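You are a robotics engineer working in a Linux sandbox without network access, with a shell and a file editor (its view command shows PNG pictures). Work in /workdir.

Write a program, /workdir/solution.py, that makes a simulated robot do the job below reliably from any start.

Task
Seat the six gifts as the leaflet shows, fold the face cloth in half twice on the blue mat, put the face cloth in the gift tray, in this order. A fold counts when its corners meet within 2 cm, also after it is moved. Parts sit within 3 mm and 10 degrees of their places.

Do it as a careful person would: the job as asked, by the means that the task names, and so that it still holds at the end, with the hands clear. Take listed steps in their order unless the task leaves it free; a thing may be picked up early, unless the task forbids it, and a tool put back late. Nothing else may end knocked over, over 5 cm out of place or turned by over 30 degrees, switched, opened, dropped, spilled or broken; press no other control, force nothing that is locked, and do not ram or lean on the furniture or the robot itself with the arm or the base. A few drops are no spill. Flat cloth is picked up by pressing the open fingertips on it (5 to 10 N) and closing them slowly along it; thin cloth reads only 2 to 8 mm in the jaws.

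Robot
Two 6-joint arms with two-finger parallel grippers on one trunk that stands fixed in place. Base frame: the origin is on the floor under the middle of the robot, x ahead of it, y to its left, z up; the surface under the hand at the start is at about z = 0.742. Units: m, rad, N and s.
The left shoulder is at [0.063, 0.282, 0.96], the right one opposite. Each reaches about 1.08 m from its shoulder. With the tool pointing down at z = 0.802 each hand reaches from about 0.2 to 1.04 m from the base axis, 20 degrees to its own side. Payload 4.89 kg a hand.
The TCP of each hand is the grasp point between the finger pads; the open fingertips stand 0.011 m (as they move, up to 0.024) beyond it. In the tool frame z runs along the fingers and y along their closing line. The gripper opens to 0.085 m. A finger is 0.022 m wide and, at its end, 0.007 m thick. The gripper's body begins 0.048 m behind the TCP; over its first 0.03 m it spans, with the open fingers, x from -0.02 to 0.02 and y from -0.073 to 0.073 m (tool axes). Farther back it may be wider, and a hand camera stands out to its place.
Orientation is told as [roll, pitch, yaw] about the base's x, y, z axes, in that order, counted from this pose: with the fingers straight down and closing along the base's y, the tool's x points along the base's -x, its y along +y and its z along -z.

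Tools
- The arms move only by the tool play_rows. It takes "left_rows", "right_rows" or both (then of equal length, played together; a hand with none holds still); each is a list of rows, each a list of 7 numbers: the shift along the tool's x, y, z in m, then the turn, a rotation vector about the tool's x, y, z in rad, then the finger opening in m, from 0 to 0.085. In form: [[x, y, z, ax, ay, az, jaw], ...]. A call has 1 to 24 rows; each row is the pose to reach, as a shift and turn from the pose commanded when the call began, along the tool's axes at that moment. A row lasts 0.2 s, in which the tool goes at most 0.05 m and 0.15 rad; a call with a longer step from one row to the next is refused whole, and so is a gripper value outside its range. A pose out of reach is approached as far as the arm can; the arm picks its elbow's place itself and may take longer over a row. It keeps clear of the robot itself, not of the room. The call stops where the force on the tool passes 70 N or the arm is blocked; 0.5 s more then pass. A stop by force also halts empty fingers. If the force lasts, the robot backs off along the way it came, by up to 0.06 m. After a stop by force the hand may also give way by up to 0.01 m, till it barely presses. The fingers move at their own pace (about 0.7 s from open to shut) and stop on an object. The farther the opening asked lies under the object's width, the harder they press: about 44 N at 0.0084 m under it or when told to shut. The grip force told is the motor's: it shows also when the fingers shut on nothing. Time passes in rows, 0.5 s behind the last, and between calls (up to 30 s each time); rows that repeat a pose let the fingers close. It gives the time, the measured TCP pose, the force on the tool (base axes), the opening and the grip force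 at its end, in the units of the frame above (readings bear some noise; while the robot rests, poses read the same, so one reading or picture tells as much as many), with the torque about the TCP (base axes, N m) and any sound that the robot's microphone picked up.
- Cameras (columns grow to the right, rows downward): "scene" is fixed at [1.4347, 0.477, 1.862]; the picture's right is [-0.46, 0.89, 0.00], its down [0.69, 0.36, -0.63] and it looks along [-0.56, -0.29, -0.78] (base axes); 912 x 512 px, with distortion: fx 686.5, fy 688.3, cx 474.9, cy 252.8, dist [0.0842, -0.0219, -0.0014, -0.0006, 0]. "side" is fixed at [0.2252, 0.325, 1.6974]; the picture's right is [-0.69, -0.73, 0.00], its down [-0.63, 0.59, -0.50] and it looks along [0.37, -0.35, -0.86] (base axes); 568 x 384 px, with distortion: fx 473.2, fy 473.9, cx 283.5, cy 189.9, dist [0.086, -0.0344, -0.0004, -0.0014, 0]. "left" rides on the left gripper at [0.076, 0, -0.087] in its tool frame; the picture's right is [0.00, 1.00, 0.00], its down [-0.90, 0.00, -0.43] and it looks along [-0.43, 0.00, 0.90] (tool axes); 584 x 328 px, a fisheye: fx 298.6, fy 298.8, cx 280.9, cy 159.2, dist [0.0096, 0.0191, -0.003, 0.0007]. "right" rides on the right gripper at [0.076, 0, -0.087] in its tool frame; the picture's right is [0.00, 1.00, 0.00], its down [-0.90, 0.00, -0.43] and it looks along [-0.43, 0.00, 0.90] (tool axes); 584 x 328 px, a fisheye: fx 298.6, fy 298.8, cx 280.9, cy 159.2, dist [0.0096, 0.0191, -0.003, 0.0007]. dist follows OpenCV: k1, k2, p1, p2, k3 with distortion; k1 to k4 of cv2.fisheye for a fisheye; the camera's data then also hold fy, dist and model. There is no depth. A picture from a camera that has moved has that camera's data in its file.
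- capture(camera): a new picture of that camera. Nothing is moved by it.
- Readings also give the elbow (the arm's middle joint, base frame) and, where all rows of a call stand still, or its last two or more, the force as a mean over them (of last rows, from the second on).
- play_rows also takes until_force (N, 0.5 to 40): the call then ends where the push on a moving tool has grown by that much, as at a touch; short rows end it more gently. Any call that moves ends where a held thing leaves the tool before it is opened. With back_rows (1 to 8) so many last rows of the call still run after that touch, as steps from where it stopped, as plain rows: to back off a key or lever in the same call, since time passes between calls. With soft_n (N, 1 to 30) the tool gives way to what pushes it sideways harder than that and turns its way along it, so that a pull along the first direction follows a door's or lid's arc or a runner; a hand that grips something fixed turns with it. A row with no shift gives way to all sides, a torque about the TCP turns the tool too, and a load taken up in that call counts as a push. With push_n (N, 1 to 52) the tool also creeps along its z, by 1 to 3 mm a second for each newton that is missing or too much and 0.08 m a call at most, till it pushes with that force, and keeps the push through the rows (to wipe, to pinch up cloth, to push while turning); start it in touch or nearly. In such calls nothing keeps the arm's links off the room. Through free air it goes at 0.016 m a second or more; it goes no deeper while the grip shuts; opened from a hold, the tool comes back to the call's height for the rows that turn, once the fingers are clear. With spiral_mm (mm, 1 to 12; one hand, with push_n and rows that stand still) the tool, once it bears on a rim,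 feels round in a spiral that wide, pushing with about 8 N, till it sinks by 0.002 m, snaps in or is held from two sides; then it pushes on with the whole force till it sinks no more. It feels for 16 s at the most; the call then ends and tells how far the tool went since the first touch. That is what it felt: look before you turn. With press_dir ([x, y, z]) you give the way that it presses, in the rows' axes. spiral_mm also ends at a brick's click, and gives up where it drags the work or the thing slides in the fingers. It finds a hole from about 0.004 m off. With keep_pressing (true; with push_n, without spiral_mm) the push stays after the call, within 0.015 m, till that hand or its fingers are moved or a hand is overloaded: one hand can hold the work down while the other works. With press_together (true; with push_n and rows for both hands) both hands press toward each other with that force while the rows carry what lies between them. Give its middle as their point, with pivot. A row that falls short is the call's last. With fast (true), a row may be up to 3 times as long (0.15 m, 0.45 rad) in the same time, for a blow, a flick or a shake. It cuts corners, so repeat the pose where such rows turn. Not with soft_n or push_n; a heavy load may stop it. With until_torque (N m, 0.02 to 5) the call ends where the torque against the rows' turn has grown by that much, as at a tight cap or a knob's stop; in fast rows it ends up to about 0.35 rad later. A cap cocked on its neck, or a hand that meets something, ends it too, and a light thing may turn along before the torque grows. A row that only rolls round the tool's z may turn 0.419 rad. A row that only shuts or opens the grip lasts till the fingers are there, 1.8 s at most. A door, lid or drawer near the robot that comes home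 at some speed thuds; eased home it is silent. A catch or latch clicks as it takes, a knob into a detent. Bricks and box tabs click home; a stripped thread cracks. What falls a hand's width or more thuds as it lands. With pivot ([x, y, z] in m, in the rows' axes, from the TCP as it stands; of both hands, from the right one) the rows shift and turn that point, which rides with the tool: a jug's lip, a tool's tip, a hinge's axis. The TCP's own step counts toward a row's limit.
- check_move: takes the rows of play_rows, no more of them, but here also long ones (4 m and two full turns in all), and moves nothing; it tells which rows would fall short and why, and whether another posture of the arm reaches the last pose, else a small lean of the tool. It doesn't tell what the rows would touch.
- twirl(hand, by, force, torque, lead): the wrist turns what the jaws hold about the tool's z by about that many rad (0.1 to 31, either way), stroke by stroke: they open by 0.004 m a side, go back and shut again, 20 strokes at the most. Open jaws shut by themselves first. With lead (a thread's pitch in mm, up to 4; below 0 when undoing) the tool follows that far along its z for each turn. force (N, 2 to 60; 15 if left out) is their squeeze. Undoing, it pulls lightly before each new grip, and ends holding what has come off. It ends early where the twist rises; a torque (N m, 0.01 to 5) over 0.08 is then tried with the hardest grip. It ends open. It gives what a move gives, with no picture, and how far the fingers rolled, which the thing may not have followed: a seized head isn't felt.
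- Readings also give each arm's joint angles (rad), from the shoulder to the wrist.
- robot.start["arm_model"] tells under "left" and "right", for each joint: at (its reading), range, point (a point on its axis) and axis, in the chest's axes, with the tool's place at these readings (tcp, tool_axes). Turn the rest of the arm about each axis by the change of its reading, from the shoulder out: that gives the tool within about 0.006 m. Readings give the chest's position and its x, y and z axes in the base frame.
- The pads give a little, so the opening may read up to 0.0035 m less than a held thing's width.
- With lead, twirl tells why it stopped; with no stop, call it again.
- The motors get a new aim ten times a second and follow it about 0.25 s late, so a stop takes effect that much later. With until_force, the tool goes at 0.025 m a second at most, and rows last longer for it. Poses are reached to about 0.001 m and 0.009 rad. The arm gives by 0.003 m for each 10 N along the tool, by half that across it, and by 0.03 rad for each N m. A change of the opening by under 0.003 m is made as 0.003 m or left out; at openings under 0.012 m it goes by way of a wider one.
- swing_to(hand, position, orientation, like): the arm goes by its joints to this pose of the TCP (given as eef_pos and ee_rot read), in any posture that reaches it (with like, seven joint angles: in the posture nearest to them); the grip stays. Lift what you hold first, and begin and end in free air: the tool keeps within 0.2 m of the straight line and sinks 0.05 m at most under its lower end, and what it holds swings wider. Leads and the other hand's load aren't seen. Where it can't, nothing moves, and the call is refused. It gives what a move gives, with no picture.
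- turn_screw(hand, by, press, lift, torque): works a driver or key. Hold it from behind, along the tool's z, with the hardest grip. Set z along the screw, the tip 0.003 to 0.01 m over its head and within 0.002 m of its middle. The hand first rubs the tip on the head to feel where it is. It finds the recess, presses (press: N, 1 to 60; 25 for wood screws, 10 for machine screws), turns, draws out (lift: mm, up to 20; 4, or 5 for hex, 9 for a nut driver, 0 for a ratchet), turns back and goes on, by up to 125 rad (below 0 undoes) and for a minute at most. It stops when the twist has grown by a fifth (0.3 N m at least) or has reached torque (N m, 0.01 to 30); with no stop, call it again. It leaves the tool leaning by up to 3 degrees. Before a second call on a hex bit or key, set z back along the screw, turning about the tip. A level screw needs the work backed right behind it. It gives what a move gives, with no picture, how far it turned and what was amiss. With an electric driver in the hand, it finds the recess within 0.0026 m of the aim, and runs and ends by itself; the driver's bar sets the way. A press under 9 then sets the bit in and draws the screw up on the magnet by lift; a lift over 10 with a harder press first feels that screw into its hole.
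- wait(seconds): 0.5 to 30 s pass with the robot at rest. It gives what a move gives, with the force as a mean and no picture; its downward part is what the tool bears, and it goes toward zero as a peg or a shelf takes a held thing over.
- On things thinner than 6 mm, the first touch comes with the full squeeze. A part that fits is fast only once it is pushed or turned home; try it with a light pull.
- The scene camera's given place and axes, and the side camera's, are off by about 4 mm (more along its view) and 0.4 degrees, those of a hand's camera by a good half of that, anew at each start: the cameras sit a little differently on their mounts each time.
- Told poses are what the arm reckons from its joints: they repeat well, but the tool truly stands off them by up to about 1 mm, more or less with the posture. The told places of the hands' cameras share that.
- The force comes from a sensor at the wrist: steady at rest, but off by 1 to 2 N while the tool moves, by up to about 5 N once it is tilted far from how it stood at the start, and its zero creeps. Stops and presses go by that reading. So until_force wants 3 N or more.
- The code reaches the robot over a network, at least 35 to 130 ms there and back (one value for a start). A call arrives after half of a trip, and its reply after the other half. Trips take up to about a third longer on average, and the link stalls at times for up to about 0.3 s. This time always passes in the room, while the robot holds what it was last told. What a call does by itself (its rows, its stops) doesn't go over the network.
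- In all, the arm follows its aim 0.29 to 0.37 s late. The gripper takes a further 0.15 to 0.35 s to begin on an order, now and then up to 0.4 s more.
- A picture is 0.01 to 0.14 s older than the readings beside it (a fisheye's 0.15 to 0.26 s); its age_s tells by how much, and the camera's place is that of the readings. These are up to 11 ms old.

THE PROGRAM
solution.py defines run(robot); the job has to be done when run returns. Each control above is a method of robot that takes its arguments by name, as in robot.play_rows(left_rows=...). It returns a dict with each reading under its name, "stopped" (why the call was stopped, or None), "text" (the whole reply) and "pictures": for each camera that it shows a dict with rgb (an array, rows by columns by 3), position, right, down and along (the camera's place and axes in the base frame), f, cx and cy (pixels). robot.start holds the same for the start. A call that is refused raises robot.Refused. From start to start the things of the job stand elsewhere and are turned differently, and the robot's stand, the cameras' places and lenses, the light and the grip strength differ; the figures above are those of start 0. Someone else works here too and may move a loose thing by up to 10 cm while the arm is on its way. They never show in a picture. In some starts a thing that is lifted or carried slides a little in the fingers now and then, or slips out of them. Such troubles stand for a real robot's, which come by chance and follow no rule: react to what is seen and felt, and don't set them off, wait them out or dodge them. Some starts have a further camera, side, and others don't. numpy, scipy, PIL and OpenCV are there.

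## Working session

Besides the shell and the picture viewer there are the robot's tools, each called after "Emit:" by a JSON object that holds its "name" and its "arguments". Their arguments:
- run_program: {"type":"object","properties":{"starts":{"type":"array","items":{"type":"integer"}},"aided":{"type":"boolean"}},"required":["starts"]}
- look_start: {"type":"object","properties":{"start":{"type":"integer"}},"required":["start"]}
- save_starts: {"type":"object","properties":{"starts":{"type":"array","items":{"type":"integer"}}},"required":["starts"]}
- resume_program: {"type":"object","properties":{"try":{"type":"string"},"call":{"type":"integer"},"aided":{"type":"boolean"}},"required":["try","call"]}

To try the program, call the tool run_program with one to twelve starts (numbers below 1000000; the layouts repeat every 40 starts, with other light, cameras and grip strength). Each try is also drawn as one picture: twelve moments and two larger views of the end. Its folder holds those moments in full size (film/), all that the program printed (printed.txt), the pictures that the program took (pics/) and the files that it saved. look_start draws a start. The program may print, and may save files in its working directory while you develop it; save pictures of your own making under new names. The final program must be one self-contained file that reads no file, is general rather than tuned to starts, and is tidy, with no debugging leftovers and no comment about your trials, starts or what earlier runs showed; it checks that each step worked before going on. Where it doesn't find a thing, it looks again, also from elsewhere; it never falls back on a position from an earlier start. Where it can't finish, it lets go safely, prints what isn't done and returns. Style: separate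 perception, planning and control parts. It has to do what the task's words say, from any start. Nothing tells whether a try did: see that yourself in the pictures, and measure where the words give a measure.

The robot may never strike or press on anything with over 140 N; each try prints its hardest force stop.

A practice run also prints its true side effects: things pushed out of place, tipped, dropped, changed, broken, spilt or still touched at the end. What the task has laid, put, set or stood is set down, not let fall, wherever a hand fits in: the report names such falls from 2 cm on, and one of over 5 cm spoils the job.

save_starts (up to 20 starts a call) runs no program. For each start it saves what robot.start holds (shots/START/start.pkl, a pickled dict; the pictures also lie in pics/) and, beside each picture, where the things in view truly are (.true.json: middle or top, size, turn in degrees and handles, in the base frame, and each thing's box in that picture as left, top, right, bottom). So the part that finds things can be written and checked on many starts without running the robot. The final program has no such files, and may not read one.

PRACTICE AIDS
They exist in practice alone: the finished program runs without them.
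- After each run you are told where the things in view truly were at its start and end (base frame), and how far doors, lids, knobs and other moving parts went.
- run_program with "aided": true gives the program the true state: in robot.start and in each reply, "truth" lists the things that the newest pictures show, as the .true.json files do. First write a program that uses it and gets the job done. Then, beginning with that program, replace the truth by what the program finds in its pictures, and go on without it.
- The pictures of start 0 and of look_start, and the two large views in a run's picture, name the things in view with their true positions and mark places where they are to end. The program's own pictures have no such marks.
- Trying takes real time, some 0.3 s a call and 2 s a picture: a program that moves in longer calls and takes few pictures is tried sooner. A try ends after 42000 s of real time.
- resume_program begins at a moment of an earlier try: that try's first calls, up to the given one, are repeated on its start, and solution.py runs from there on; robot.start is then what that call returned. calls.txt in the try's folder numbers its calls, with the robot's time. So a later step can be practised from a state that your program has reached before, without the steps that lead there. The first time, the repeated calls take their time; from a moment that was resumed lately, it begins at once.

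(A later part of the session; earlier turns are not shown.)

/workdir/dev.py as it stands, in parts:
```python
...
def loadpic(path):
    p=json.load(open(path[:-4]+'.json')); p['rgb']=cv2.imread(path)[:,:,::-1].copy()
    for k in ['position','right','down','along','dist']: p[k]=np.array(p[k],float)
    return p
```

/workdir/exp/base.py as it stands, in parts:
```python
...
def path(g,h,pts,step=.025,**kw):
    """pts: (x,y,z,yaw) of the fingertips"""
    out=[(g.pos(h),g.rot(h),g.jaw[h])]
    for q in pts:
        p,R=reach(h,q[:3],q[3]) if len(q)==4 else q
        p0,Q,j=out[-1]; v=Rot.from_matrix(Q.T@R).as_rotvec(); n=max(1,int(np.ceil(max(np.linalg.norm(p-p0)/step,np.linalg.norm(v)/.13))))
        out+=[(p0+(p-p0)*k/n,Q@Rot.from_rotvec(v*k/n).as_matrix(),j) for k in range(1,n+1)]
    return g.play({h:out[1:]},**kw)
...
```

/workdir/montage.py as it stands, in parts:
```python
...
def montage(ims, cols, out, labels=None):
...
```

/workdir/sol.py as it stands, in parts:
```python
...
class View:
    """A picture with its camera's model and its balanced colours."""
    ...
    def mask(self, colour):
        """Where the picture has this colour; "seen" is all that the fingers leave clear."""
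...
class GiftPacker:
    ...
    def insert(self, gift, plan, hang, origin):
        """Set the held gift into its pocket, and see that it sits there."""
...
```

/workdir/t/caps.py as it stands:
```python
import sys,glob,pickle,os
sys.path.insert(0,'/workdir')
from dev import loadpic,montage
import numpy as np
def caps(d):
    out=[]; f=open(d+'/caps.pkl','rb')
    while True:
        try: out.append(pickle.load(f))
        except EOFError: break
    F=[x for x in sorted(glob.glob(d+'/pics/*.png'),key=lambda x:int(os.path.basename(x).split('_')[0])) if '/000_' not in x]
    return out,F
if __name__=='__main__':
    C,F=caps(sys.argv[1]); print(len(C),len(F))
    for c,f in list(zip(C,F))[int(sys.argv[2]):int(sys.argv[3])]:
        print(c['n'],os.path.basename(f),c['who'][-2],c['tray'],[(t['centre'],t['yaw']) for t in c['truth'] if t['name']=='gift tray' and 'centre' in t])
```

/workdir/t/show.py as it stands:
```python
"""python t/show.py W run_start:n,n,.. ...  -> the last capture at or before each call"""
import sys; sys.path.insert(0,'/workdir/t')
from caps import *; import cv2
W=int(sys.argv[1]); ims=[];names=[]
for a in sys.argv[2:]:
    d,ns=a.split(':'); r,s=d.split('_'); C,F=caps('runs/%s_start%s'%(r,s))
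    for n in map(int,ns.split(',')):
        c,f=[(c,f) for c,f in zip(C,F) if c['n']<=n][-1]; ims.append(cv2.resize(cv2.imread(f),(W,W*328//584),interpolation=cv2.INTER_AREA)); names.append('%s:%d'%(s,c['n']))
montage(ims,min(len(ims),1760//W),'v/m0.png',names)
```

View /workdir/runs/059_start433/film.png

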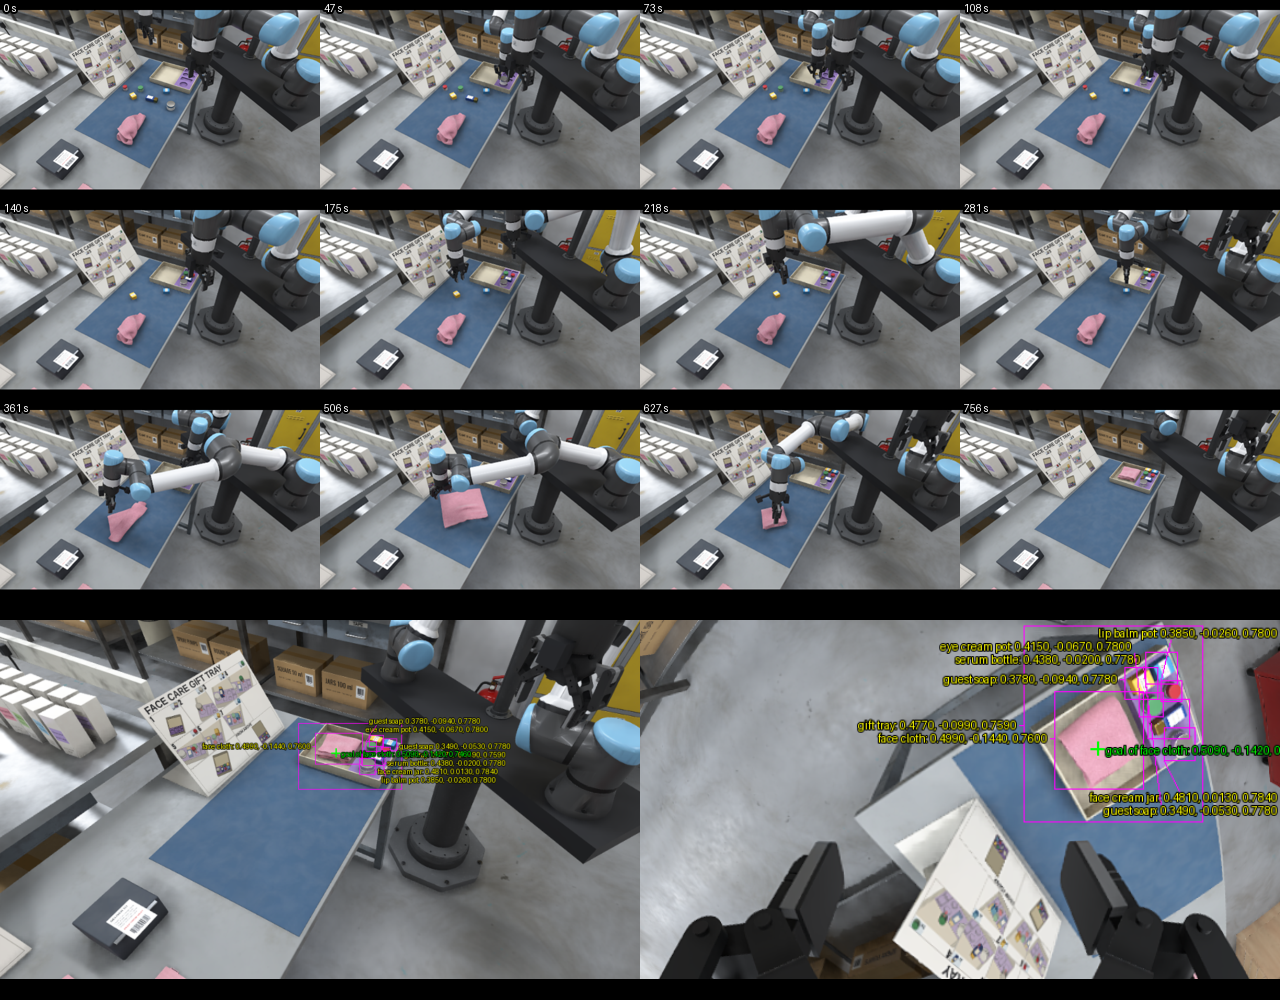

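```bash
cd /workdir && sed -n '185,$p' src/20_see.py; cat src/22_see_lie.py
```

```text
def area(polygon):
    return cv2.contourArea(np.asarray(polygon, np.float32))


def find_mat(views):
    chart = Chart((0.75, 0.0, 0.0), (1.5, 2.0), 0.005)
    layers = [chart.draw(view, ("mat", "seen"), TABLE) for view in views]
    blue, seen = (np.max([layer[k] for layer in layers], 0) for k in ("mat", "seen"))
    votes = 1.6 * blue - 0.6 * seen
    score, pose = chart.search(lambda a: chart.cover(votes, centred_box(MAT), a), np.pi, 0.05)
    return pose if score > 0.3 * MAT.prod() else None


def find_tray(view, mat, earlier=None):
    """A score from 0 to 1 and the tray's rough pose, turned about as it was earlier."""
    chart = Chart(mat, MAT + 0.2, 0.003)
    layer = chart.draw(view, ("purple", "cream", "mat"), INSERT_TOP)
    insert, compartment = box(*INSERT), box(*COMPARTMENT)

    def score(angle):
        if earlier is not None and np.cos(angle - earlier[2]) < 0:
            return np.zeros_like(layer["mat"])
        purple = chart.cover(layer["purple"] - layer["mat"], insert, angle) / area(insert)
        cream = chart.cover(layer["cream"] - layer["mat"], compartment, angle) / area(compartment)
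        return purple * (0.75 + 0.25 * cream)

    return chart.search(score, 2 * np.pi, 0.1)


def leaflet_side(views, mat):
    """At which long side of the mat the leaflet stands: 1 for the mat's +y, or -1."""
    rim, outward = along_outline(box(-0.5, 0.5, 0, 1), 0.1)
    spots = np.stack([rim - 0.04 * outward, rim + 0.04 * outward])
    flat, z = spots * [LEAFLET_WIDTH, LEAFLET_DEPTH], TABLE + spots[..., 1] * LEAFLET_HEIGHT
    guesses = list(itertools.product((1, -1), np.arange(-0.2, 0.21, 0.015),
                                     np.arange(-0.01, 0.051, 0.01), np.arange(-0.09, 0.091, 0.03)))
    points = np.array([
        at_height(to_world(mat, side * to_world(np.array([x, MAT[1] / 2 + gap, twist]), flat)), z)
        for side, x, gap, twist in guesses])
    scores = np.zeros(len(guesses))
    for view in views:
        pixels = view.project(points).reshape(len(guesses), -1, 2)
        paper = view.mask("white") * np.clip(view.tone[..., 2], 0, 0.6)
        bright, seen = (sample(image, pixels).reshape(len(guesses), 2, -1)
                        for image in (paper, view.clear))
        scores += (np.clip(bright[:, 0] - bright[:, 1], -0.2, 0.2) * seen.min(1)).mean(1)
    return guesses[scores.argmax()][0]


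def top_outline(gift, margin=0.0):
    if not gift.period:
        return disc(gift.width + 2 * margin)
    return centred_box(np.array([gift.width, gift.length]) + 2 * margin)


def band_outline(gift, band):
    _, width, start, end = band
    return box(-width / 2, width / 2, start, end) if gift.period else disc(width)


def find_gift(view, gift, chart, foot, allowed):
    """Match the colours of the gift's top; gives a score from 0 to 1 and the pose."""
    own = {band[0] for band in gift.bands}
    layer = chart.draw(view, own | {"seen"}, foot + gift.height)
    alike = np.max([layer[colour] for colour in own] + [0.6 * (1 - layer["seen"])], 0)
    inner, outer = top_outline(gift, 0.003), top_outline(gift, 0.011)

    def score(angle):
        shares = [chart.cover(layer[band[0]], band_outline(gift, band), angle)
                  / area(band_outline(gift, band)) for band in gift.bands]
        around = chart.cover(alike, outer, angle) - chart.cover(alike, inner, angle)
        inside = np.prod(np.clip(shares, 0, 1), 0) ** (1 / len(shares))
        return np.float32(allowed * inside * (1 - around / (area(outer) - area(inner))))

    return chart.search(score, gift.period, 0.2)


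Edge = namedtuple("Edge", "points normals z colour")


def trace_edge(view, edge, pose, span):
    """Look for a modelled edge along its normals.

    Gives the pixels found, the normals in the picture, which points are in view and which of
    those show an edge.
    """
    steps = np.linspace(-span, span, 2 * int(span / 0.00025) + 1)
    lines = edge.points[:, None] + edge.normals[:, None] * steps[:, None]
    pixels = view.project(at_height(to_world(pose, lines), edge.z))
    fall = -ndimage.gaussian_filter1d(sample(view.contrast(edge.colour), pixels), 2.5, order=1)
    peak = np.clip(fall.argmax(1), 1, len(steps) - 2)
    rows = np.arange(len(peak))
    before, top, after = (fall[rows, peak + k] for k in (-1, 0, 1))
    across = (pixels[rows, peak + 1] - pixels[rows, peak - 1]) / 2
    fraction = np.clip((after - before) / np.maximum(2 * (2 * top - before - after), 1e-9), -1, 1)
    in_view = sample(view.clear, pixels).min(1) > 0.99
    found = pixels[rows, peak] + fraction[:, None] * across
    return found, unit(across), in_view, in_view & (top > 0.012)


def fit_edges(shots, pose, spans, fit_mount=False):
    """Refine a pose, and if asked the camera's mount, so that modelled edges meet those seen.

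    shots are pairs of a view and an edge. Gives the pose, the mount, and for each shot how many
    points agree with the fit and how many are in view.
    """
    guess = np.concatenate([pose, shots[0][0].mount])
    doubt = np.array([0.02, 0.02, 0.3] + [0.0015] * 3 + [0.002] * 3)[:9 if fit_mount else 3]
    change = np.zeros(len(doubt))

    def state(change):
        return guess + np.pad(change * doubt, (0, 9 - len(doubt)))

    def misses(change):
        q = state(change)
        return [((view.project(at_height(to_world(q, edge.points), edge.z), q[3:]) - found)
                 * across).sum(1)[shown]
                for (view, edge), (found, across, _, shown) in zip(shots, traces)]

    def costs(change):
        miss, scale = np.concatenate(misses(change)), span / 0.0025
        return np.concatenate([np.sign(miss) * scale * np.log1p((miss / scale) ** 2) ** 0.5, change])

    for span in spans:
        for view, _ in shots:
            view.mount = state(change)[3:]
        traces = [trace_edge(view, edge, state(change), span) for view, edge in shots]
        change = least_squares(costs, change, max_nfev=30).x
    counts = [((np.abs(miss) < 1.3).sum(), trace[2].sum())
              for miss, trace in zip(misses(change), traces)]
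    return state(change)[:3], state(change)[3:], np.array(counts)


def tray_shots(view, tray):
    """The insert's outline (its inner side's foot, if that shows) and the tray's far rims."""
    camera, shots = to_local(tray, view.origin), []
    for outline, colour, top in ((box(*INSERT), "purple", INSERT_TOP),
                                 (centred_box(TRAY), "cream", TRAY_RIM)):
        points, normals = along_outline(outline, 0.004, 0.004)
        facing = ((camera - points) * normals).sum(1) > 0
        for outward in ((0, -1), (1, 0), (0, 1), (-1, 0)):
            side = (normals @ outward > 0.5) & ~(facing & (colour == "cream"))
            z = TRAY_FLOOR if outward == (0, 1) and facing[side].any() else top
            shots.append((view, Edge(points[side], normals[side], z, colour)))
    return [(view, edge) for view, edge in shots if len(edge.points)]


def measure_tray(view, tray):
    """The tray's exact pose from a close view, or None if it is not about where it was."""
    shots = tray_shots(view, tray)
    pose, _, counts = fit_edges(shots, tray, (0.008, 0.004, 0.002))
    ends = np.array([abs(edge.normals[0, 0]) > 0.5 for _, edge in shots])
    chart = Chart(pose, (0.4, 0.5), 0.003)
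    purple = chart.draw(view, ["purple"], INSERT_TOP)["purple"]
    x, y = np.moveaxis(to_local(pose, chart.points), -1, 0)
    stray = (np.abs(x) > INSERT[1] + 0.006) | (y < INSERT[2] - 0.006) | (y > INSERT[3] + 0.025)
    agrees = all(agreeing >= max(10, 0.35 * in_view)
                 for agreeing, in_view in (counts[ends].sum(0), counts[~ends].sum(0)))
    return pose if agrees and purple[stray].sum() < 0.1 * purple.sum() else None


def gift_edges(gift, pose, foot, camera):
    """The edges of a gift's top, less those whose side shows behind them."""
    edges, top = [], foot + gift.height
    for band in gift.bands:
        points, normals = along_outline(band_outline(gift, band), 0.0015, 0.002 * bool(gift.period))
        slant = ((to_local(pose, camera) - points) * normals).sum(1) / (camera[2] - top)
        inner = box_distance(np.zeros(3), (gift.width, gift.length), points + 0.002 * normals) < 0
        keep = (slant < 0.05) | (inner & bool(gift.period))
        edges.append(Edge(points[keep], normals[keep], top, band[0]))
    return edges


def measure_gift(view, gift, spot):
    """The gift's exact spot from a close view, or None if its top does not show there."""
    edges = gift_edges(gift, spot.pose, spot.foot, view.origin)
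    pose, _, counts = fit_edges([(view, edge) for edge in edges], spot.pose, (0.005, 0.003, 0.002))
    agreeing, in_view = counts.sum(0)
    return Spot(pose, spot.foot) if agreeing > max(10, 0.3 * in_view) else None


def sits_in(views, gift, pocket):
    """Whether a gift is down in its pocket; views from two sides also tell its height."""
    chart = Chart(pocket.pose, (0.13, 0.13), 0.001)
    rows, offsets = [(0, 0, 0.05)], [0.0]
    rim = at_height(to_world(pocket.pose, along_outline(top_outline(gift), 0.005)[0]), pocket.foot + gift.height)
    shown = [sample(view.clear, view.project(rim)[None]).mean() for view in views]
    for view in itertools.compress(views, np.array(shown) > min(0.9, max(shown, default=1) - 0.01)):
        score, _ = find_gift(view, gift, chart, pocket.foot, norm(chart.points - pocket.pose[:2]) < 0.004)
        spot = measure_gift(view, gift, pocket) if score > 0.2 else None
        if spot is None:
            continue
        if gift.period and abs(wrap(spot.pose[2] - pocket.pose[2], gift.period)) > np.radians(8):
            return False
        ray = at_height(spot.pose, pocket.foot + gift.height) - view.origin
        rows += [(1, 0, -ray[0] / ray[2]), (0, 1, -ray[1] / ray[2])]
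        offsets += list(spot.pose[:2] - pocket.pose[:2])
    miss = np.linalg.lstsq(np.array(rows), np.array(offsets), rcond=None)[0]
    return len(rows) > 1 and norm(miss[:2]) < 0.0027 and miss[2] < 0.004


def spot_gift(view, gift, chart, tray):
    """A score from 0 to 1 and the likeliest spot of a gift that stands on the table."""
    score, pose = find_gift(view, gift, chart, TABLE, box_distance(tray, TRAY, chart.points) > 0)
    return score, Spot(pose, TABLE)


# Points on a gift's surface with their normals, their colours and whether they are on its lid, and
# points on its edges with the edge's way and the normals of the two faces that meet there.
Skin = namedtuple("Skin", "points normals colours lid edges ways faces")
QUARTER_TURNS = Rotation.create_group("O").as_matrix().round()


def gift_size(gift):
    return np.array([gift.width, gift.length, gift.height])


def gift_skin(gift):
    spacing, top, seam = np.cbrt(gift_size(gift).prod()) / 6, gift.height / 2, 0.13 * gift.height
    outline = top_outline(gift) if gift.period else top_outline(gift)[::2]
    rim, outward = along_outline(outline, spacing)
    grid = Chart(np.zeros(3), gift_size(gift)[:2], spacing).points.reshape(-1, 2)
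    face = grid[(((grid[:, None] - rim) * outward).sum(-1) < -0.001).all(1)]
    outward, levels = at_height(outward), np.linspace(-0.8, 0.8, 5) * top
    points = np.vstack([at_height(face, top), at_height(face, -top)] + [at_height(rim, z) for z in levels])
    normals = np.vstack([[UP] * len(face), [-UP] * len(face)] + [outward] * len(levels))
    edges = [(at_height(point, z), np.cross(UP, out), (out, out if z == seam else np.sign(z) * UP))
             for z in (top, -top, seam)[:2 if gift.period else 3] for point, out in zip(rim, outward)]
    if gift.period:
        edges += [(at_height(corner, z), UP, at_height(np.diag(np.sign(corner)))) for corner in outline for z in levels]
    edges, ways, faces = map(np.array, zip(*edges))
    _, cap_width, cap_start, _ = gift.bands[0]
    lid = np.int8(points[:, 1] > cap_start if gift.period else points[:, 2] > seam)
    colours = np.array(gift.coat, object)[lid]
    for colour, width, start, end in gift.bands:
        inside = (np.abs(face[:, 0]) < width / 2) & (face[:, 1] > start) & (face[:, 1] < end)
        colours[:len(face)][inside & (colour in ("white", "silver"))] = colour
    for spots in (points, edges):
        spots[spots[:, 1] > cap_start, 0] *= cap_width / gift.width
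    return Skin(points, normals, colours, lid, edges, ways, faces)


class Sighting:
    """What one view shows of a gift's colours and of edges, drawn on a chart."""

    HEIGHT = TABLE + 0.03

    def __init__(self, view, chart, skin):
        self.chart, self.skin, self.origin = chart, skin, view.origin
        names, self.layer_of = np.unique(skin.colours, return_inverse=True)
        layers = chart.draw(view, [*names, "seen", "mat", "white"], self.HEIGHT)
        self.seen = cv2.erode(layers["seen"], np.ones((3, 3)))
        self.colours = {name: 0.4 * layers[name] if name == "metal"
                        else self._standing_out(layers[name] * (1 - layers["mat"])) for name in names}
        self.plain = cv2.GaussianBlur(layers["white"], (0, 0), 0.008 / chart.cell)
        self.layers = np.array([cv2.GaussianBlur(self.colours[name], (0, 0), 1.0) for name in names])
        logs = sample(np.log(view.rgb + 12), view.project(at_height(chart.points, self.HEIGHT)))
        across, down = (ndimage.gaussian_filter(logs, (0.8, 0.8, 0), order) for order in ((0, 1, 0), (1, 0, 0)))
        grain = ((across + 1j * down) ** 2).mean(-1)
        self.grain = self.seen * grain / (np.abs(grain) + 0.025 ** 2)

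    def _standing_out(self, mask):
        """A colour counts the less, the more of it lies around."""
        size = (2 * int(0.05 / self.chart.cell) + 1,) * 2
        around = cv2.blur(mask, size) / (cv2.blur(self.seen, size) + 0.01)
        return mask * np.clip(1.5 - 2 * around, 0, 1)

    def hints(self, gift):
        """Where the gift may be: at its colours or, if it has none, where edges run all ways."""
        if "metal" not in gift.coat:
            return sum(self.colours[colour] for colour in gift.coat if colour != "white")
        edges, straight = (ndimage.gaussian_filter(image, 0.012 / self.chart.cell)
                           for image in (np.abs(self.grain), self.grain ** 2 / (np.abs(self.grain) + 1e-9)))
        return (edges - np.abs(straight)) * self.plain

    def _cells(self, centres, axes, points):
        rays = (centres - self.origin)[:, None] + points @ axes.transpose(0, 2, 1)
        rays /= rays[..., 2:]
        return self.chart.index(self.origin[:2] + rays[..., :2] * (self.HEIGHT - self.origin[2])), rays

    def rate(self, centres, axes):
        """For many lies of the gift: how well its colours, that of its lid and its edges agree."""
        skin = self.skin
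        toward = unit(np.einsum("ni,nij->nj", self.origin - centres, axes))
        facing = np.maximum(toward @ skin.normals.T - 0.07, 0)
        cells, _ = self._cells(centres, axes, skin.points)
        agreeing = self.layers[(self.layer_of, *cells)] * facing
        cells, rays = self._cells(centres, axes, skin.edges)
        ways = skin.ways @ axes.transpose(0, 2, 1)
        ways = (ways - ways[..., 2:] * rays)[..., :2] @ (np.array([1, 1j]) * np.exp(-1j * self.chart.pose[2]))
        shown = np.abs(ways) * np.clip(10 * np.einsum("ni,kfi->nkf", toward, skin.faces).max(-1) - 0.5, 0, 1)
        edged = -(self.grain[cells] * np.conj(ways) / (ways + 1e-9)).real
        return (agreeing.sum(1) / facing.sum(1), agreeing @ skin.lid / (facing @ skin.lid + 1),
                (edged * shown).sum(1) / shown.sum(1))


def find_lie(views, gift, chart, ground, allowed):
    """A score from 0 to 1 and the lie of a gift on a chart, however it has fallen.

    Many guesses each climb toward a better score, and the worse ones are dropped by and by.
    """
    skin, random = gift_skin(gift), np.random.default_rng(0)
    sightings = [Sighting(view, chart, skin) for view in views]
    votes = ndimage.gaussian_filter(sum(sighting.hints(gift) for sighting in sightings), 0.008 / chart.cell)
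    votes = np.float64(allowed * votes + 1e-6) / np.max(allowed * votes + 1e-6)

    def rated(centres, axes):
        spots = skin.edges[::2] @ axes.transpose(0, 2, 1)
        low, high = (ground[(slice(None), *chart.index(centres[:, None] + spots))] - spots[..., 2]).max(-1)
        centres[:, 2] = np.clip(centres[:, 2], low - 0.001, high + 0.001)
        coloured, lidded, edged = np.mean([sighting.rate(centres, axes) for sighting in sightings], 0)
        if "metal" in gift.coat:
            scores = (0.25 * coloured + 0.75 * edged) * np.minimum(1.1 * votes[chart.index(centres)], 1)
        else:
            scores = 0.6 * np.minimum(coloured, 4 * lidded) + 0.4 * edged
        return scores * allowed[chart.index(centres)] + 0.01 * axes[:, 2, 2], centres, axes

    def guesses(count):
        places = random.choice(chart.points.reshape(-1, 2), count, p=votes.ravel() ** 3 / (votes ** 3).sum())
        spins = spin(random.uniform(0, 2 * np.pi, count))
        return at_height(places, TABLE + random.uniform(0, 0.08, count)), spins @ random.choice(QUARTER_TURNS, count)

    scores, centres, axes = map(np.concatenate, zip(*(rated(*guesses(1000)) for _ in range(8))))
    for kept, step in zip(np.geomspace(500, 8, 36).astype(int), np.geomspace(0.004, 0.0004, 36)):
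        parents = np.argsort(-scores)[:kept].repeat(1000 // kept)
        steps = step * random.lognormal(0, 0.6, (len(parents), 1)) * (np.diff(parents, prepend=-1) == 0)[:, None]
        shifts, turns = random.normal(size=(2, len(parents), 3)) * steps
        tried = Rotation.from_rotvec(turns / 0.02).as_matrix() @ axes[parents]
        flipped = steps[:, 0] > 2 * step
        tried[flipped], shifts[flipped] = axes[parents[flipped]] @ random.choice(QUARTER_TURNS, flipped.sum()), 0
        scores, centres, axes = rated(centres[parents] + shifts, tried)
        best = scores.reshape(kept, -1).argmax(1) + np.arange(kept) * (1000 // kept)
        scores, centres, axes = scores[best], centres[best], axes[best]
    return scores.max(), Lie(centres[scores.argmax()], levelled(gift, axes[scores.argmax()]))


def levelled(gift, axes):
    """A gift's axes, made level if it about rests on a face; a round gift's x axis is always level."""
    if not gift.period:
        axes = axes @ spin(heading(axes[2]) + np.pi / 2)
    k = np.abs(axes[2]).argmax()
    tilt = np.cross(axes[:, k] * np.sign(axes[2, k]), UP)
    return Rotation.from_rotvec(tilt).as_matrix() @ axes if norm(tilt) < 0.1 else axes
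```

```bash
cd /workdir && sed -n '1,248p;282,$p' src/40_plan.py
```

```text
# ======================================================================================
# Planning
# ======================================================================================

# A pose of a tool: the TCP's position, the tool's axes as columns, and the finger opening.
Pose = namedtuple("Pose", "position axes opening")

OPEN = 0.085
CAMERA_PLACE = np.array([0.076, 0.0, -0.087])
CAMERA_AXES = np.array([[0.0, 1.0, 0.0], [-0.9024, 0.0, -0.431], [-0.431, 0.0, 0.9024]])
SIDE = {"left": 1, "right": -1}
ARM_BASE = {hand: np.array([0.06, 0.42 * side, 0.96]) for hand, side in SIDE.items()}
UPPER_ARM, FOREARM, WRIST_OFFSET, WRIST_LINK, TOOL_LENGTH = 0.425, 0.392, 0.134, 0.1, 0.242
ROLL_LIMIT = 2.98
UPPER_BALLS = 6
ALL_YAWS = np.radians(np.arange(-180, 180, 30))
REST_PLACES = ((0.42, 0.42), (0.33, 0.58), (0.2, 0.7))

Posture = namedtuple("Posture", "slack roll centres radii")


def other_hand(hand):
    return HANDS[hand == HANDS[0]]


def finger_reach(opening):
    """How far the fingertips stand beyond the TCP."""
    return np.sqrt(0.057 ** 2 - (opening / 2 - 0.0063) ** 2) - 0.033


def tool_axes(yaw, pitch=0.0, roll=0.0):
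    """Unturned, the fingers point down, close along y and have the camera on their -x side."""
    return Rotation.from_euler("xyz", [roll, pitch, yaw]).as_matrix() * [-1, 1, -1]


def leaned(axes, toward, angle):
    """The same tool with its wrist tipped toward a level direction."""
    return Rotation.from_rotvec([-toward[1] * angle, toward[0] * angle, 0]).as_matrix() @ axes


def tips_at(point, axes, opening):
    """The pose that has the middle between the fingertips at a point."""
    return Pose(np.asarray(point) - finger_reach(opening) * axes[:, 2], axes, opening)


def tips(pose):
    return pose.position + finger_reach(pose.opening) * pose.axes[:, 2]


def finger_points(pose):
    """Points on the ends and the backs of both fingers."""
    points = [(x, side * (pose.opening / 2 + y), z) for x in (-0.011, 0, 0.011) for side in (1, -1)
              for y, z in ((0, 0), (0.007, 0), (0.011, -0.02))]
    return tips(pose) + np.array(points) @ pose.axes.T


def shifted(pose, shift):
    return pose._replace(position=pose.position + shift)


def camera_on(target, distance, yaw, pitch, raised):
    """The pose that shows a target in the hand's picture, raised by an angle over its middle."""
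    axes, ray = tool_axes(yaw, pitch), np.cos(raised) * CAMERA_AXES[2] - np.sin(raised) * CAMERA_AXES[1]
    return Pose(target - axes @ (CAMERA_PLACE + distance * ray), axes, OPEN)


def rest_pose(hand, stage=0):
    """Where a hand waits; with each stage it is farther out of the other's way."""
    x, y = REST_PLACES[stage]
    return Pose(np.array([x, y * SIDE[hand], 1.2]), tool_axes(0.0), OPEN)


def cross(a, b):
    return np.array([a[1] * b[2] - a[2] * b[1], a[2] * b[0] - a[0] * b[2], a[0] * b[1] - a[1] * b[0]])


def wrist_frame(hand, position, along):
    """The wrist's centre, the normal of the arm's plane and the last link before the tool."""
    centre = position - TOOL_LENGTH * along
    out = centre - ARM_BASE[hand]
    swing = heading(out) + SIDE[hand] * np.arcsin(min(1.0, WRIST_OFFSET / norm(out[:2])))
    normal = np.array([-np.sin(swing), np.cos(swing), 0.0])
    return centre, normal, unit(cross(along, normal))


def wrist_span(hand, pose):
    centre, normal, link = wrist_frame(hand, pose.position, pose.axes[:, 2])
    return norm(centre - WRIST_LINK * link + SIDE[hand] * WRIST_OFFSET * normal - ARM_BASE[hand])


def posture(hand, pose):
    """The arm's spare reach, its wrist roll, and balls that cover it from fingers to shoulder."""
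    x, z = pose.axes[:, 0], pose.axes[:, 2]
    centre, normal, link = wrist_frame(hand, pose.position, z)
    bend = centre - WRIST_LINK * link
    wrist = bend + SIDE[hand] * WRIST_OFFSET * normal
    span, way = norm(wrist - ARM_BASE[hand]), unit(wrist - ARM_BASE[hand])
    ahead = np.clip((UPPER_ARM ** 2 - FOREARM ** 2 + span ** 2) / (2 * span), 0, UPPER_ARM)
    elbow = ARM_BASE[hand] + ahead * way + np.sqrt(UPPER_ARM ** 2 - ahead ** 2) * cross(way, normal)
    finger, knuckle = pose.opening / 2 + 0.005, 0.04 + pose.opening / 8
    gripper = np.array([[0, side * y, z] for y, z in ((finger, 0.005), (finger + 0.008, -0.028), (knuckle, -0.065))
                        for side in (1, -1)] + [[0.085, 0, -0.105], [0, 0, -0.11], [0, 0, -0.175]])
    centres = np.vstack([pose.position + gripper @ pose.axes.T, centre, bend, (bend + wrist) / 2,
                         np.linspace(wrist, elbow, 8),
                         np.linspace(elbow, ARM_BASE[hand], UPPER_BALLS) - SIDE[hand] * WRIST_OFFSET * normal])
    radii = np.array([0.013] * 4 + [0.026, 0.026, 0.035, 0.045, 0.045, 0.058, 0.058, 0.045, 0.058]
                     + [0.045] * 6 + [0.07, 0.075] + [0.06] * (UPPER_BALLS - 1))
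    roll = np.arctan2(cross(link, x) @ z, -link @ x)
    return Posture(min(UPPER_ARM + FOREARM - span, span - 0.17), roll, centres, radii)


def sweep(hand, start, goal, share):
    """A pose on the straight way between two, with the wrist rolling within its range."""
    rolls = [posture(hand, pose).roll for pose in (start, goal)]
    poses = []
    for t in share:
        position = start.position + t * (goal.position - start.position)
        z = unit((1 - t) * start.axes[:, 2] + t * goal.axes[:, 2])
        link, roll = wrist_frame(hand, position, z)[2], rolls[0] + t * (rolls[1] - rolls[0])
        x = np.sin(roll) * cross(z, link) - np.cos(roll) * link
        poses.append(Pose(position, np.stack([x, cross(z, x), z], 1), goal.opening))
    return poses


def turn_between(a, b):
    return np.arccos(np.clip((np.trace(a.axes.T @ b.axes) - 1) / 2, -1, 1))


def arm_gap(a, b):
    return (norm(a.centres[:, None] - b.centres) - a.radii[:, None] - b.radii).min()


class Bench:
    """What is known of the things on the table."""

    def __init__(self):
        self.mat = self.tray = None
        self.leaflet_sides = (1, -1)
        self.loose = {}
        self.seated = set()
        self.cloth = np.zeros((0, 2))

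    def pocket(self, gift):
        return Spot(np.array([*to_world(self.tray, gift.pocket), self.tray[2]]), POCKET_FLOOR)

    def part_distance(self, part, points):
        """How far points lie outside the tray's insert or its compartment."""
        middle = np.array([*to_world(self.tray, box(*part).mean(0)), self.tray[2]])
        return box_distance(middle, np.ptp(box(*part), axis=0), points)

    def things(self, points, but=None):
        """For each thing on the mat: how far the points are from it, and the height of its top."""
        outside = box_distance(self.tray, TRAY, points)
        found = [(outside, TRAY_FLOOR), (np.abs(outside + 0.002) - 0.002, TRAY_RIM),
                 (self.part_distance(INSERT, points), INSERT_TOP)]
        for gift, spot in {**self.loose, **{g: self.pocket(g) for g in self.seated}}.items():
            if gift is not but:
                found.append((box_distance(spot.pose, (gift.width, gift.length), points)
                              if gift.period else norm(points - spot.pose[:2]) - gift.width / 2,
                              spot.foot + gift.height))
        if len(self.cloth):
            found.append((norm(points[:, None] - self.cloth).min(1) + 0.005, TABLE + 0.06))
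        return found

    def tops(self, points, reach, but=None):
        """The height of the highest thing within reach of each point."""
        return np.max([np.where(gaps < reach, top, TABLE) for gaps, top in self.things(points[:, :2], but)], 0)

    def clearance(self, centres, radii, but):
        """How far balls stay from the table and the things on it."""
        gaps = [np.maximum(gaps, centres[:, 2] - top) for gaps, top in self.things(centres[:, :2], but)]
        return (np.min(gaps + [centres[:, 2] - TABLE], 0) - radii).min()

    def hand_fits(self, hand, pose, but):
        """Whether a hand reaches a pose from above with nothing but its fingers near the things."""
        _, _, centres, radii = posture(hand, pose)
        return (all(self.margin(hand, shifted(pose, out * way_out(pose))) > 0 for out in (0, HOVER))
                and self.clearance(centres[2:], radii[2:], but) > 0.002)

    def ground(self, chart, but):
        """For each cell of a chart: the least and the greatest height at which a gift may rest there."""
        least = np.where(self.part_distance(INSERT, chart.points) < -0.005, POCKET_FLOOR, TABLE)
        return np.array([least, [self.tops(row, 0.012, but) for row in chart.points]])

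    def room(self, arm):
        """How far an arm stays from the leaflet's side of the mat and, fingers aside, the table."""
        gaps = [(arm.centres[4:, 2] - arm.radii[4:]).min() - TABLE + 0.02]
        slope = unit([LEAFLET_DEPTH, LEAFLET_HEIGHT])
        for side in self.leaflet_sides:
            out = side * to_local(self.mat, arm.centres)[:, 1] - MAT[1] / 2
            from_top = np.stack([out - LEAFLET_DEPTH, arm.centres[:, 2] - TABLE - LEAFLET_HEIGHT], 1)
            distance = np.where(from_top[:, 0] > 0, from_top[:, 1], np.where(
                from_top @ slope > 0, norm(from_top), from_top @ leftward(slope)))
            gaps.append((distance - arm.radii)[:-UPPER_BALLS].min())
        return min(gaps)

    def tray_room(self, arm):
        """How far an arm stays from the tray with the gifts in it."""
        walls = np.abs(box_distance(self.tray, TRAY - 0.004, arm.centres)) - 0.002
        gifts = self.part_distance(INSERT, arm.centres)
        return min((norm(np.maximum(np.stack([gaps, arm.centres[:, 2] - top], 1), 0)) - arm.radii).min()
                   for gaps, top in ((walls, TRAY_RIM), (gifts, TABLE + 0.062)))

    def margin(self, hand, pose, other=None):
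        """The least of spare reach, spare wrist roll and spare room; a pose is good above zero."""
        arm = posture(hand, pose)
        spare = [arm.slack - 0.008, 0.1 * (ROLL_LIMIT - abs(arm.roll)), self.room(arm) - 0.015]
        return min(spare + ([arm_gap(arm, other) - 0.02] if other else []))

    def route(self, hand, start, goal, other):
        """Poses that lead through free air to the goal: straight, or else by a detour."""
        def least(way):
            return min(self.margin(hand, pose, other) for a, b in zip([start] + way, way)
                       for pose in sweep(hand, a, b, np.linspace(0.1, 1, 10)))

        def drawn_in(pose, z, pull, aside):
            shift = pull * unit((ARM_BASE[hand] - pose.position)[:2]) + (0, aside * SIDE[hand])
            position = at_height(pose.position[:2] + shift, max(z, pose.position[2]))
            return Pose(position, pose.axes, goal.opening)

        needed = min(0.0, self.margin(hand, start, other), self.margin(hand, goal, other)) - 0.002
        ways = [[goal]]
        for aside, z, pull in itertools.product((0.0, 0.2), (0.95, 1.08, 1.15), (0.0, 0.08, 0.16)):
            first, last = (drawn_in(pose, z, pull, aside) for pose in (start, goal))
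            ways += [[first, goal], [last, goal], [first, last, goal]]
        return next((way for way in ways if least(way) > needed), None)


def best_choice(choices, rate):
    rated = [(rate(choice), k) for k, choice in enumerate(choices)]
    return choices[max(rated)[1]] if rated and np.isfinite(max(rated)[0]) else None


def plan_look(bench, hands, target, distance, yaws, raised, now):
    """A hand and its pose to look at a point from as straight above as its reach allows."""
    def rate(choice):
        hand, pose, pitch = choice
        if bench.margin(hand, pose) < 0.005:
            return -np.inf
        travel = norm(pose.position - now[hand].position) + 0.05 * turn_between(pose, now[hand])
        return pitch - 0.5 * travel

    choices = [(hand, camera_on(target, distance, yaw, pitch, raised), pitch) for hand in hands
               for yaw in yaws for pitch in (0.15, 0.0, -0.15, -0.3, -0.5)]
    choice = best_choice(choices, rate)
    return choice and choice[:2]




def plan_transfer(bench, gift, spot, goal, now, favoured):
    """How to take a gift from its spot to the goal with one hand, or None if no hand can."""
    quarters = np.pi / 2 * np.arange(4)
    turns = np.arange(0, 2 * np.pi, gift.period or np.pi / 6)
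    yaws = quarters if gift.period else turns
    choices = []
    for pitches in ((0.0,), (-0.2, 0.2), (-0.4, 0.4), (-0.6,)):
        for hand, pitch in itertools.product(HANDS, pitches):
            def rate(place, yaw):
                grasp = gift_grasp(gift, place, yaw, pitch)
                margin = min(bench.margin(hand, shifted(grasp, UP * z)) for z in (0, HOVER))
                return grasp, margin, finger_room(bench, gift, grasp)

            ends = [(yaw, *rate(goal, yaw)) for yaw in quarters]
            for yaw in yaws:
                grasp, margin, room = rate(spot, yaw)
                for end_yaw, end, end_margin, end_room in ends:
                    turn = end_yaw - yaw
                    if min(margin, end_margin) < 0 or np.abs(wrap(turns - turn)).min() > 0.01:
                        continue
                    if end_room < 0.002 or room < -0.002 or grasp.opening > OPEN - 0.008:
                        continue
                    score = (20 * min(margin, end_margin, 0.02) + 100 * min(room, 0.012)
                             + 60 * min(end_room, 0.008) - 30 * grasp.opening + (hand in favoured)
                             - 0.1 * (turn_between(now[hand], grasp) + turn_between(grasp, end)))
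                    spread = np.clip(2 * room - 0.004, 0.008, 0.02)
                    choices.append((score, Transfer(hand, yaw, pitch, turn, spread)))
        if choices:
            return max(choices)[1]
    return None


def free_places(bench, gift):
    """Points on the mat with room for the gift; first the roomiest of those well within both arms' reach."""
    points = Chart(bench.mat, MAT - 0.1, 0.03).points.reshape(-1, 2)
    room = np.min([gaps for gaps, _ in bench.things(points, but=gift)], 0) - gift.length / 2
    stretch = np.max([norm(points - ARM_BASE[hand][:2]) for hand in HANDS], 0)
    order = np.argsort(stretch - 3 * np.minimum(np.minimum(room, -box_distance(bench.mat, MAT, points)), 0.09))
    return points[order[room[order] > 0.022]]


def plan_staging(bench, gift, spot, now, favoured):
    """A free spot on the mat to which a gift can be taken, and from there to its pocket."""
    for point in free_places(bench, gift)[:40:4]:
        for turn in (0.0, 0.8, -0.8, 1.6, -1.6):
            stage = Spot(np.array([*point, spot.pose[2] + turn]), TABLE)
            if (plan_transfer(bench, gift, spot, stage, now, favoured)
                    and plan_transfer(bench, gift, stage, bench.pocket(gift), now, favoured)):
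                return stage
    return None


def carry_way(bench, gift, hand, start, end, hang):
    """A way to above the end pose that keeps the hand and the gift's foot, hang below the TCP, just clear."""
    count = max(norm(end.position - start.position) / 0.03, turn_between(start, end) / 0.3)
    way, z = [], start.position[2]
    for pose in sweep(hand, start, end, np.linspace(0, 1, 2 + int(count))):
        _, _, centres, radii = posture(hand, pose)
        lacking = bench.tops(centres, radii + 0.02, gift) + radii - centres[:, 2]
        z = max(z, bench.tops(tips(pose)[None], gift.length / 2 + 0.045, gift)[0] + hang + 0.014,
                pose.position[2] + lacking[4:].max() + 0.005)
        way.append(Pose(at_height(pose.position, z), pose.axes, start.opening))
    return way


# A grip on a gift as it lies: the tool's pose, and the opening with which it comes. Set down from it
# at the pitch, the gift is so high and has its top up (1), to the side (0) or down (-1).
Regrip = namedtuple("Regrip", "hand grasp opening pitch height upright")
REGRIP_PITCHES = np.radians(np.arange(-30, 61, 15))


def regrips(gift, lie):
    """The grips on a gift as it lies, each with a score and the room that it needs."""
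    spins = spin(np.radians(np.arange(0, 1 if gift.period else 90, 15)))
    for twist, quarter, pitch in itertools.product(spins, QUARTER_TURNS, REGRIP_PITCHES):
        tool, size = tool_axes(0.0, pitch), gift_size(gift) @ np.abs(quarter)
        axes = lie.axes @ twist @ quarter @ tool
        if axes[2, 2] > -0.45 or abs(axes[2, 1]) > 0.6:
            continue
        across_round = not gift.period and abs(axes[:, 0] @ lie.axes[:, 2]) > 0.8
        deepest = min(0.005, 0.034 - np.abs(tool[:, 2]) @ size / 2)
        for short, (spread, room) in itertools.product((0.0, 0.003) if across_round else (0.0, 0.003, 0.009),
                                                       ((0.02, 0.002), (0.012, 0.0015), (0.007, 0.0))):
            grasp = tips_at(lie.centre + axes @ (0.003, 0.0, deepest - short), axes, size[1])
            score = 3 * quarter[2, 2] + 80 * (spread - short) - 1.5 * axes[2, 2] - abs(axes[2, 1]) - 10 * size[1]
            yield score, room, Regrip(None, grasp, min(OPEN, size[1] + spread), pitch, size[2], quarter[2, 2])


def way_out(pose):
    """The steepest way along which the fingers leave what stands between them."""
    return unit(UP - pose.axes[2, 1] * pose.axes[:, 1])


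def possible_regrips(bench, gift, lie, chance=float):
    """The grips that a hand can take; first, varied by chance, those that set the gift most nearly upright."""
    hands = sorted(HANDS, key=lambda hand: norm(ARM_BASE[hand] - lie.centre))
    given = set()
    for _, room, grip in sorted(regrips(gift, lie), key=lambda rated: chance() - rated[0]):
        opened = grip.grasp._replace(opening=grip.opening)
        if min(bench.clearance(finger_points(pose), 0.0, gift) for pose in (grip.grasp, opened)) < room:
            continue
        for hand in hands:
            if (hand, opened.axes.tobytes()) not in given and bench.hand_fits(hand, opened, gift):
                given.add((hand, opened.axes.tobytes()))
                yield grip._replace(hand=hand)


def standing_spot(lie):
    return Spot(np.array([*lie.centre[:2], heading(lie.axes[:, 0])]), TABLE)


def stands_at(gift, lie, spot):
    twist = wrap(heading(lie.axes[:, 0]) - spot.pose[2], gift.period) if gift.period else 0.0
    return (lie.axes[2, 2] > 0.999 and abs(twist) < 0.15
            and norm(lie.centre - at_height(spot.pose, spot.foot + gift.height / 2)) < 0.005)


def ready_to_seat(bench, gift, lie, now):
    """Whether a gift stands upright on the table, where a hand can take it to its pocket."""
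    spot = standing_spot(lie)
    return (stands_at(gift, lie, spot) and box_distance(bench.tray, TRAY, lie.centre) > 0
            and plan_transfer(bench, gift, spot, bench.pocket(gift), now, ()) is not None)


# A gift is taken with a grip, carried along a way and lowered to an end pose; then it has the lie after.
Turning = namedtuple("Turning", "grip way end after")


def turnings(bench, gift, lie, grip):
    """The ways in which a gift can go from a grip to a free place."""
    tools = sorted((tool_axes(yaw, grip.pitch) for yaw in ALL_YAWS), key=lambda axes: -np.sum(axes * grip.grasp.axes))
    for place, axes in itertools.product(free_places(bench, gift)[:60:2], tools):
        turn = axes @ grip.grasp.axes.T
        after = Lie(at_height(place, TABLE + grip.height / 2), turn @ lie.axes)
        end = Pose(after.centre + turn @ (grip.grasp.position - lie.centre), axes, grip.opening)
        if bench.hand_fits(grip.hand, end, gift):
            way = carry_way(bench, gift, grip.hand, grip.grasp, end, norm(gift_size(gift)) / 2 + 0.02)
            if min(bench.margin(grip.hand, pose) for pose in way) > 0:
                yield Turning(grip, way, end, after)


def plan_turning(bench, gift, lie, now, chance):
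    """The next move toward having a gift ready to be seated, or None."""
    for grip in itertools.islice(possible_regrips(bench, gift, lie, chance), 12):
        for plan in itertools.islice(turnings(bench, gift, lie, grip), 0, 30, 3):
            if grip.upright > 0 and ready_to_seat(bench, gift, plan.after, now):
                return plan
            if grip.upright < 1 and next(possible_regrips(bench, gift, plan.after), grip).upright > grip.upright:
                return plan
    return None


def plan_coaxing(bench, gift, lie, chance):
    """A hand, the pose of its shut fingers on a gift that no grip reaches, and a shift into the open."""
    half = np.abs(lie.axes[2]) @ gift_size(gift) / 2

    def room(shift):
        points = lie.centre[:2] + np.outer((0.3, 0.6, 1.0), shift)
        return chance() / 100 + np.min([np.full(3, 0.08), -box_distance(bench.mat, MAT, points)] + [
            gaps for gaps, top in bench.things(points, gift) if top > lie.centre[2] - half + 0.006], 0).mean()

    for pitch, yaw, hand in itertools.product((0.0, 0.3, -0.3, 0.6), ALL_YAWS, HANDS):
        pose = tips_at(lie.centre + UP * half, tool_axes(yaw, pitch), 0.0)
        if bench.clearance(finger_points(pose), 0.0, gift) > 0 and bench.hand_fits(hand, pose, gift):
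            return hand, pose, at_height(max(0.03 * direction(ALL_YAWS), key=room))
    return None
```

```bash
cd /workdir && grep -n "^\[2[789][0-9] \|^\[36[0-9] " runs/059_start458/log.txt | cut -c1-200; python t/show.py 440 059_458:277,283,288,293,363,367,299,305
```

```text
66:[270 t656]    taut 215 [2.3, 2.3] [4 4] [1, 1]
67:[280 t677] cloth area 1.00 true 0.97 sides [230 256 256 253] diag [349 354] cand 0:13/0.5 3:5/0.9 1:2/0.9 2:5/0.9
68:[280 t677]    uneven 26.5 [246 259 253 227]
69:[283 t686] get_ready !! the face cloth has moved
70:[290 t698] tray lost
71:[290 t698] cloth area 1.00 true 0.97 sides [230 256 256 253] diag [349 354] cand 0:10/0.6 3:3/0.9 1:2/0.9 2:5/0.9
72:[290 t698]    uneven 24.6 [249 257 255 229]
73:[293 t708] get_ready !! the face cloth has moved
95:[365 t899] tray lost
96:[365 t899] cloth area 0.27 true 0.28 sides [15 22 14  8] diag [16 22] cand 
97:[367 t905] get_ready !! the face cloth has moved
```

View /workdir/v/m0.png

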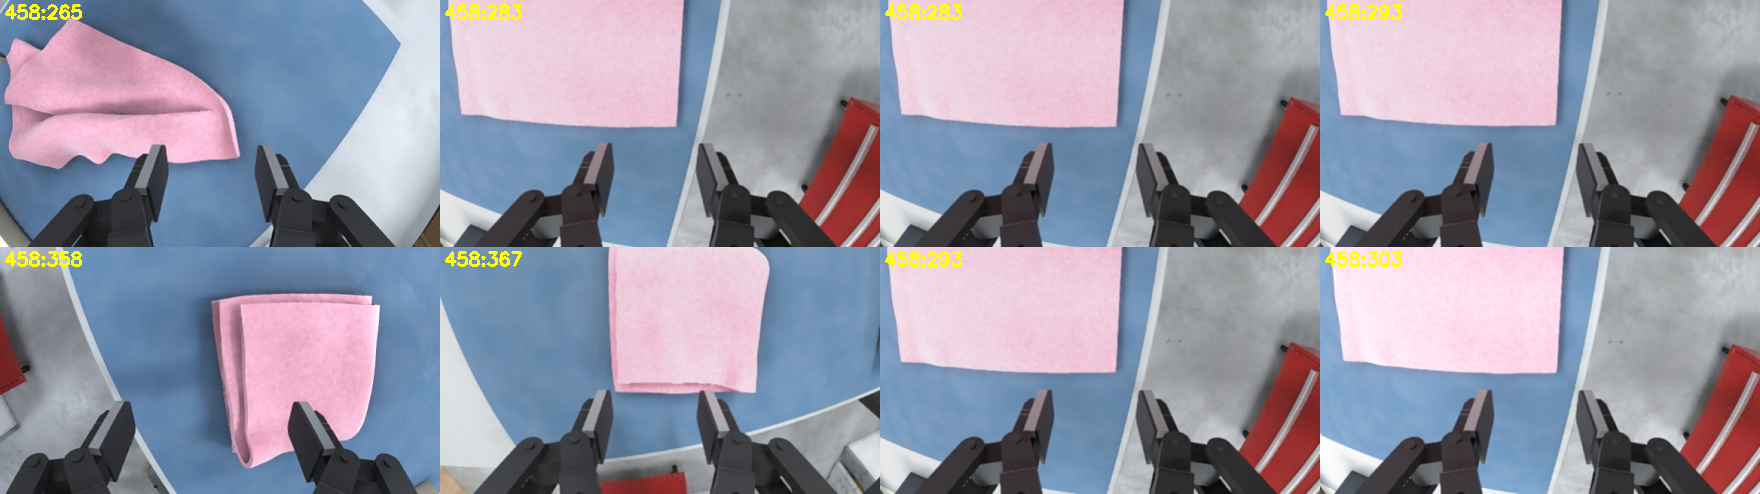

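```bash
cd /workdir && cat t/caps.py; cat > t/pk.py <<'E'
import sys; sys.path.insert(0,'/workdir/t')
from caps import *; from sol import *
np.set_printoptions(precision=2,suppress=True)
C,F=caps('runs/059_start458'); ims=[];names=[]
for n in (283,293,303,367):
    c,p=[(c,p) for c,p in zip(C,F) if c['n']<=n][-1]; v=View(loadpic(p),None,c['mount'],c['width']); m=v.mask('pink')
    print(n,v.balance,[(v.rgb[y,x],v.tone[y,x]) for x,y in ((50,120),(100,100),(270,130))])
    im=np.uint8(v.rgb[...,::-1]).copy(); im[m>.5]=(0,0,200); ims.append(cv2.resize(im,(440,247))); names.append(str(n))
montage(ims,4,'v/m0.png',names)
E
python t/pk.py
```

```text
import sys,glob,pickle,os
sys.path.insert(0,'/workdir')
from dev import loadpic,montage
import numpy as np
def caps(d):
    out=[]; f=open(d+'/caps.pkl','rb')
    while True:
        try: out.append(pickle.load(f))
        except EOFError: break
    F=[x for x in sorted(glob.glob(d+'/pics/*.png'),key=lambda x:int(os.path.basename(x).split('_')[0])) if '/000_' not in x]
    return out,F
if __name__=='__main__':
    C,F=caps(sys.argv[1]); print(len(C),len(F))
    for c,f in list(zip(C,F))[int(sys.argv[2]):int(sys.argv[3])]:
        print(c['n'],os.path.basename(f),c['who'][-2],c['tray'],[(t['centre'],t['yaw']) for t in c['truth'] if t['name']=='gift tray' and 'centre' in t])
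283 [-0.02  0.02  5.  ] [(array([239., 215., 227.], dtype=float32), array([0.12, 0.03, 0.45], dtype=float32)), (array([237., 208., 223.], dtype=float32), array([0.15, 0.05, 0.43], dtype=float32)), (array([237., 194., 212.], dtype=float32), array([0.22, 0.07, 0.39], dtype=float32))]
293 [-0.02  0.02  5.01] [(array([241., 220., 230.], dtype=float32), array([0.11, 0.03, 0.45], dtype=float32)), (array([240., 211., 226.], dtype=float32), array([0.15, 0.05, 0.43], dtype=float32)), (array([240., 196., 216.], dtype=float32), array([0.22, 0.07, 0.39], dtype=float32))]
303 [-0.02  0.02  5.09] [(array([254., 230., 246.], dtype=float32), array([0.11, 0.05, 0.42], dtype=float32)), (array([254., 225., 241.], dtype=float32), array([0.13, 0.05, 0.41], dtype=float32)), (array([255., 212., 232.], dtype=float32), array([0.2 , 0.07, 0.37], dtype=float32))]
367 [-0.03  0.02  4.97] [(array([107., 141., 174.], dtype=float32), array([-0.24,  0.19, -0.01], dtype=float32)), (array([106., 139., 172.], dtype=float32), array([-0.24,  0.19, -0.02], dtype=float32)), (array([238., 196., 213.], dtype=float32), array([0.22, 0.07, 0.42], dtype=float32))]
```

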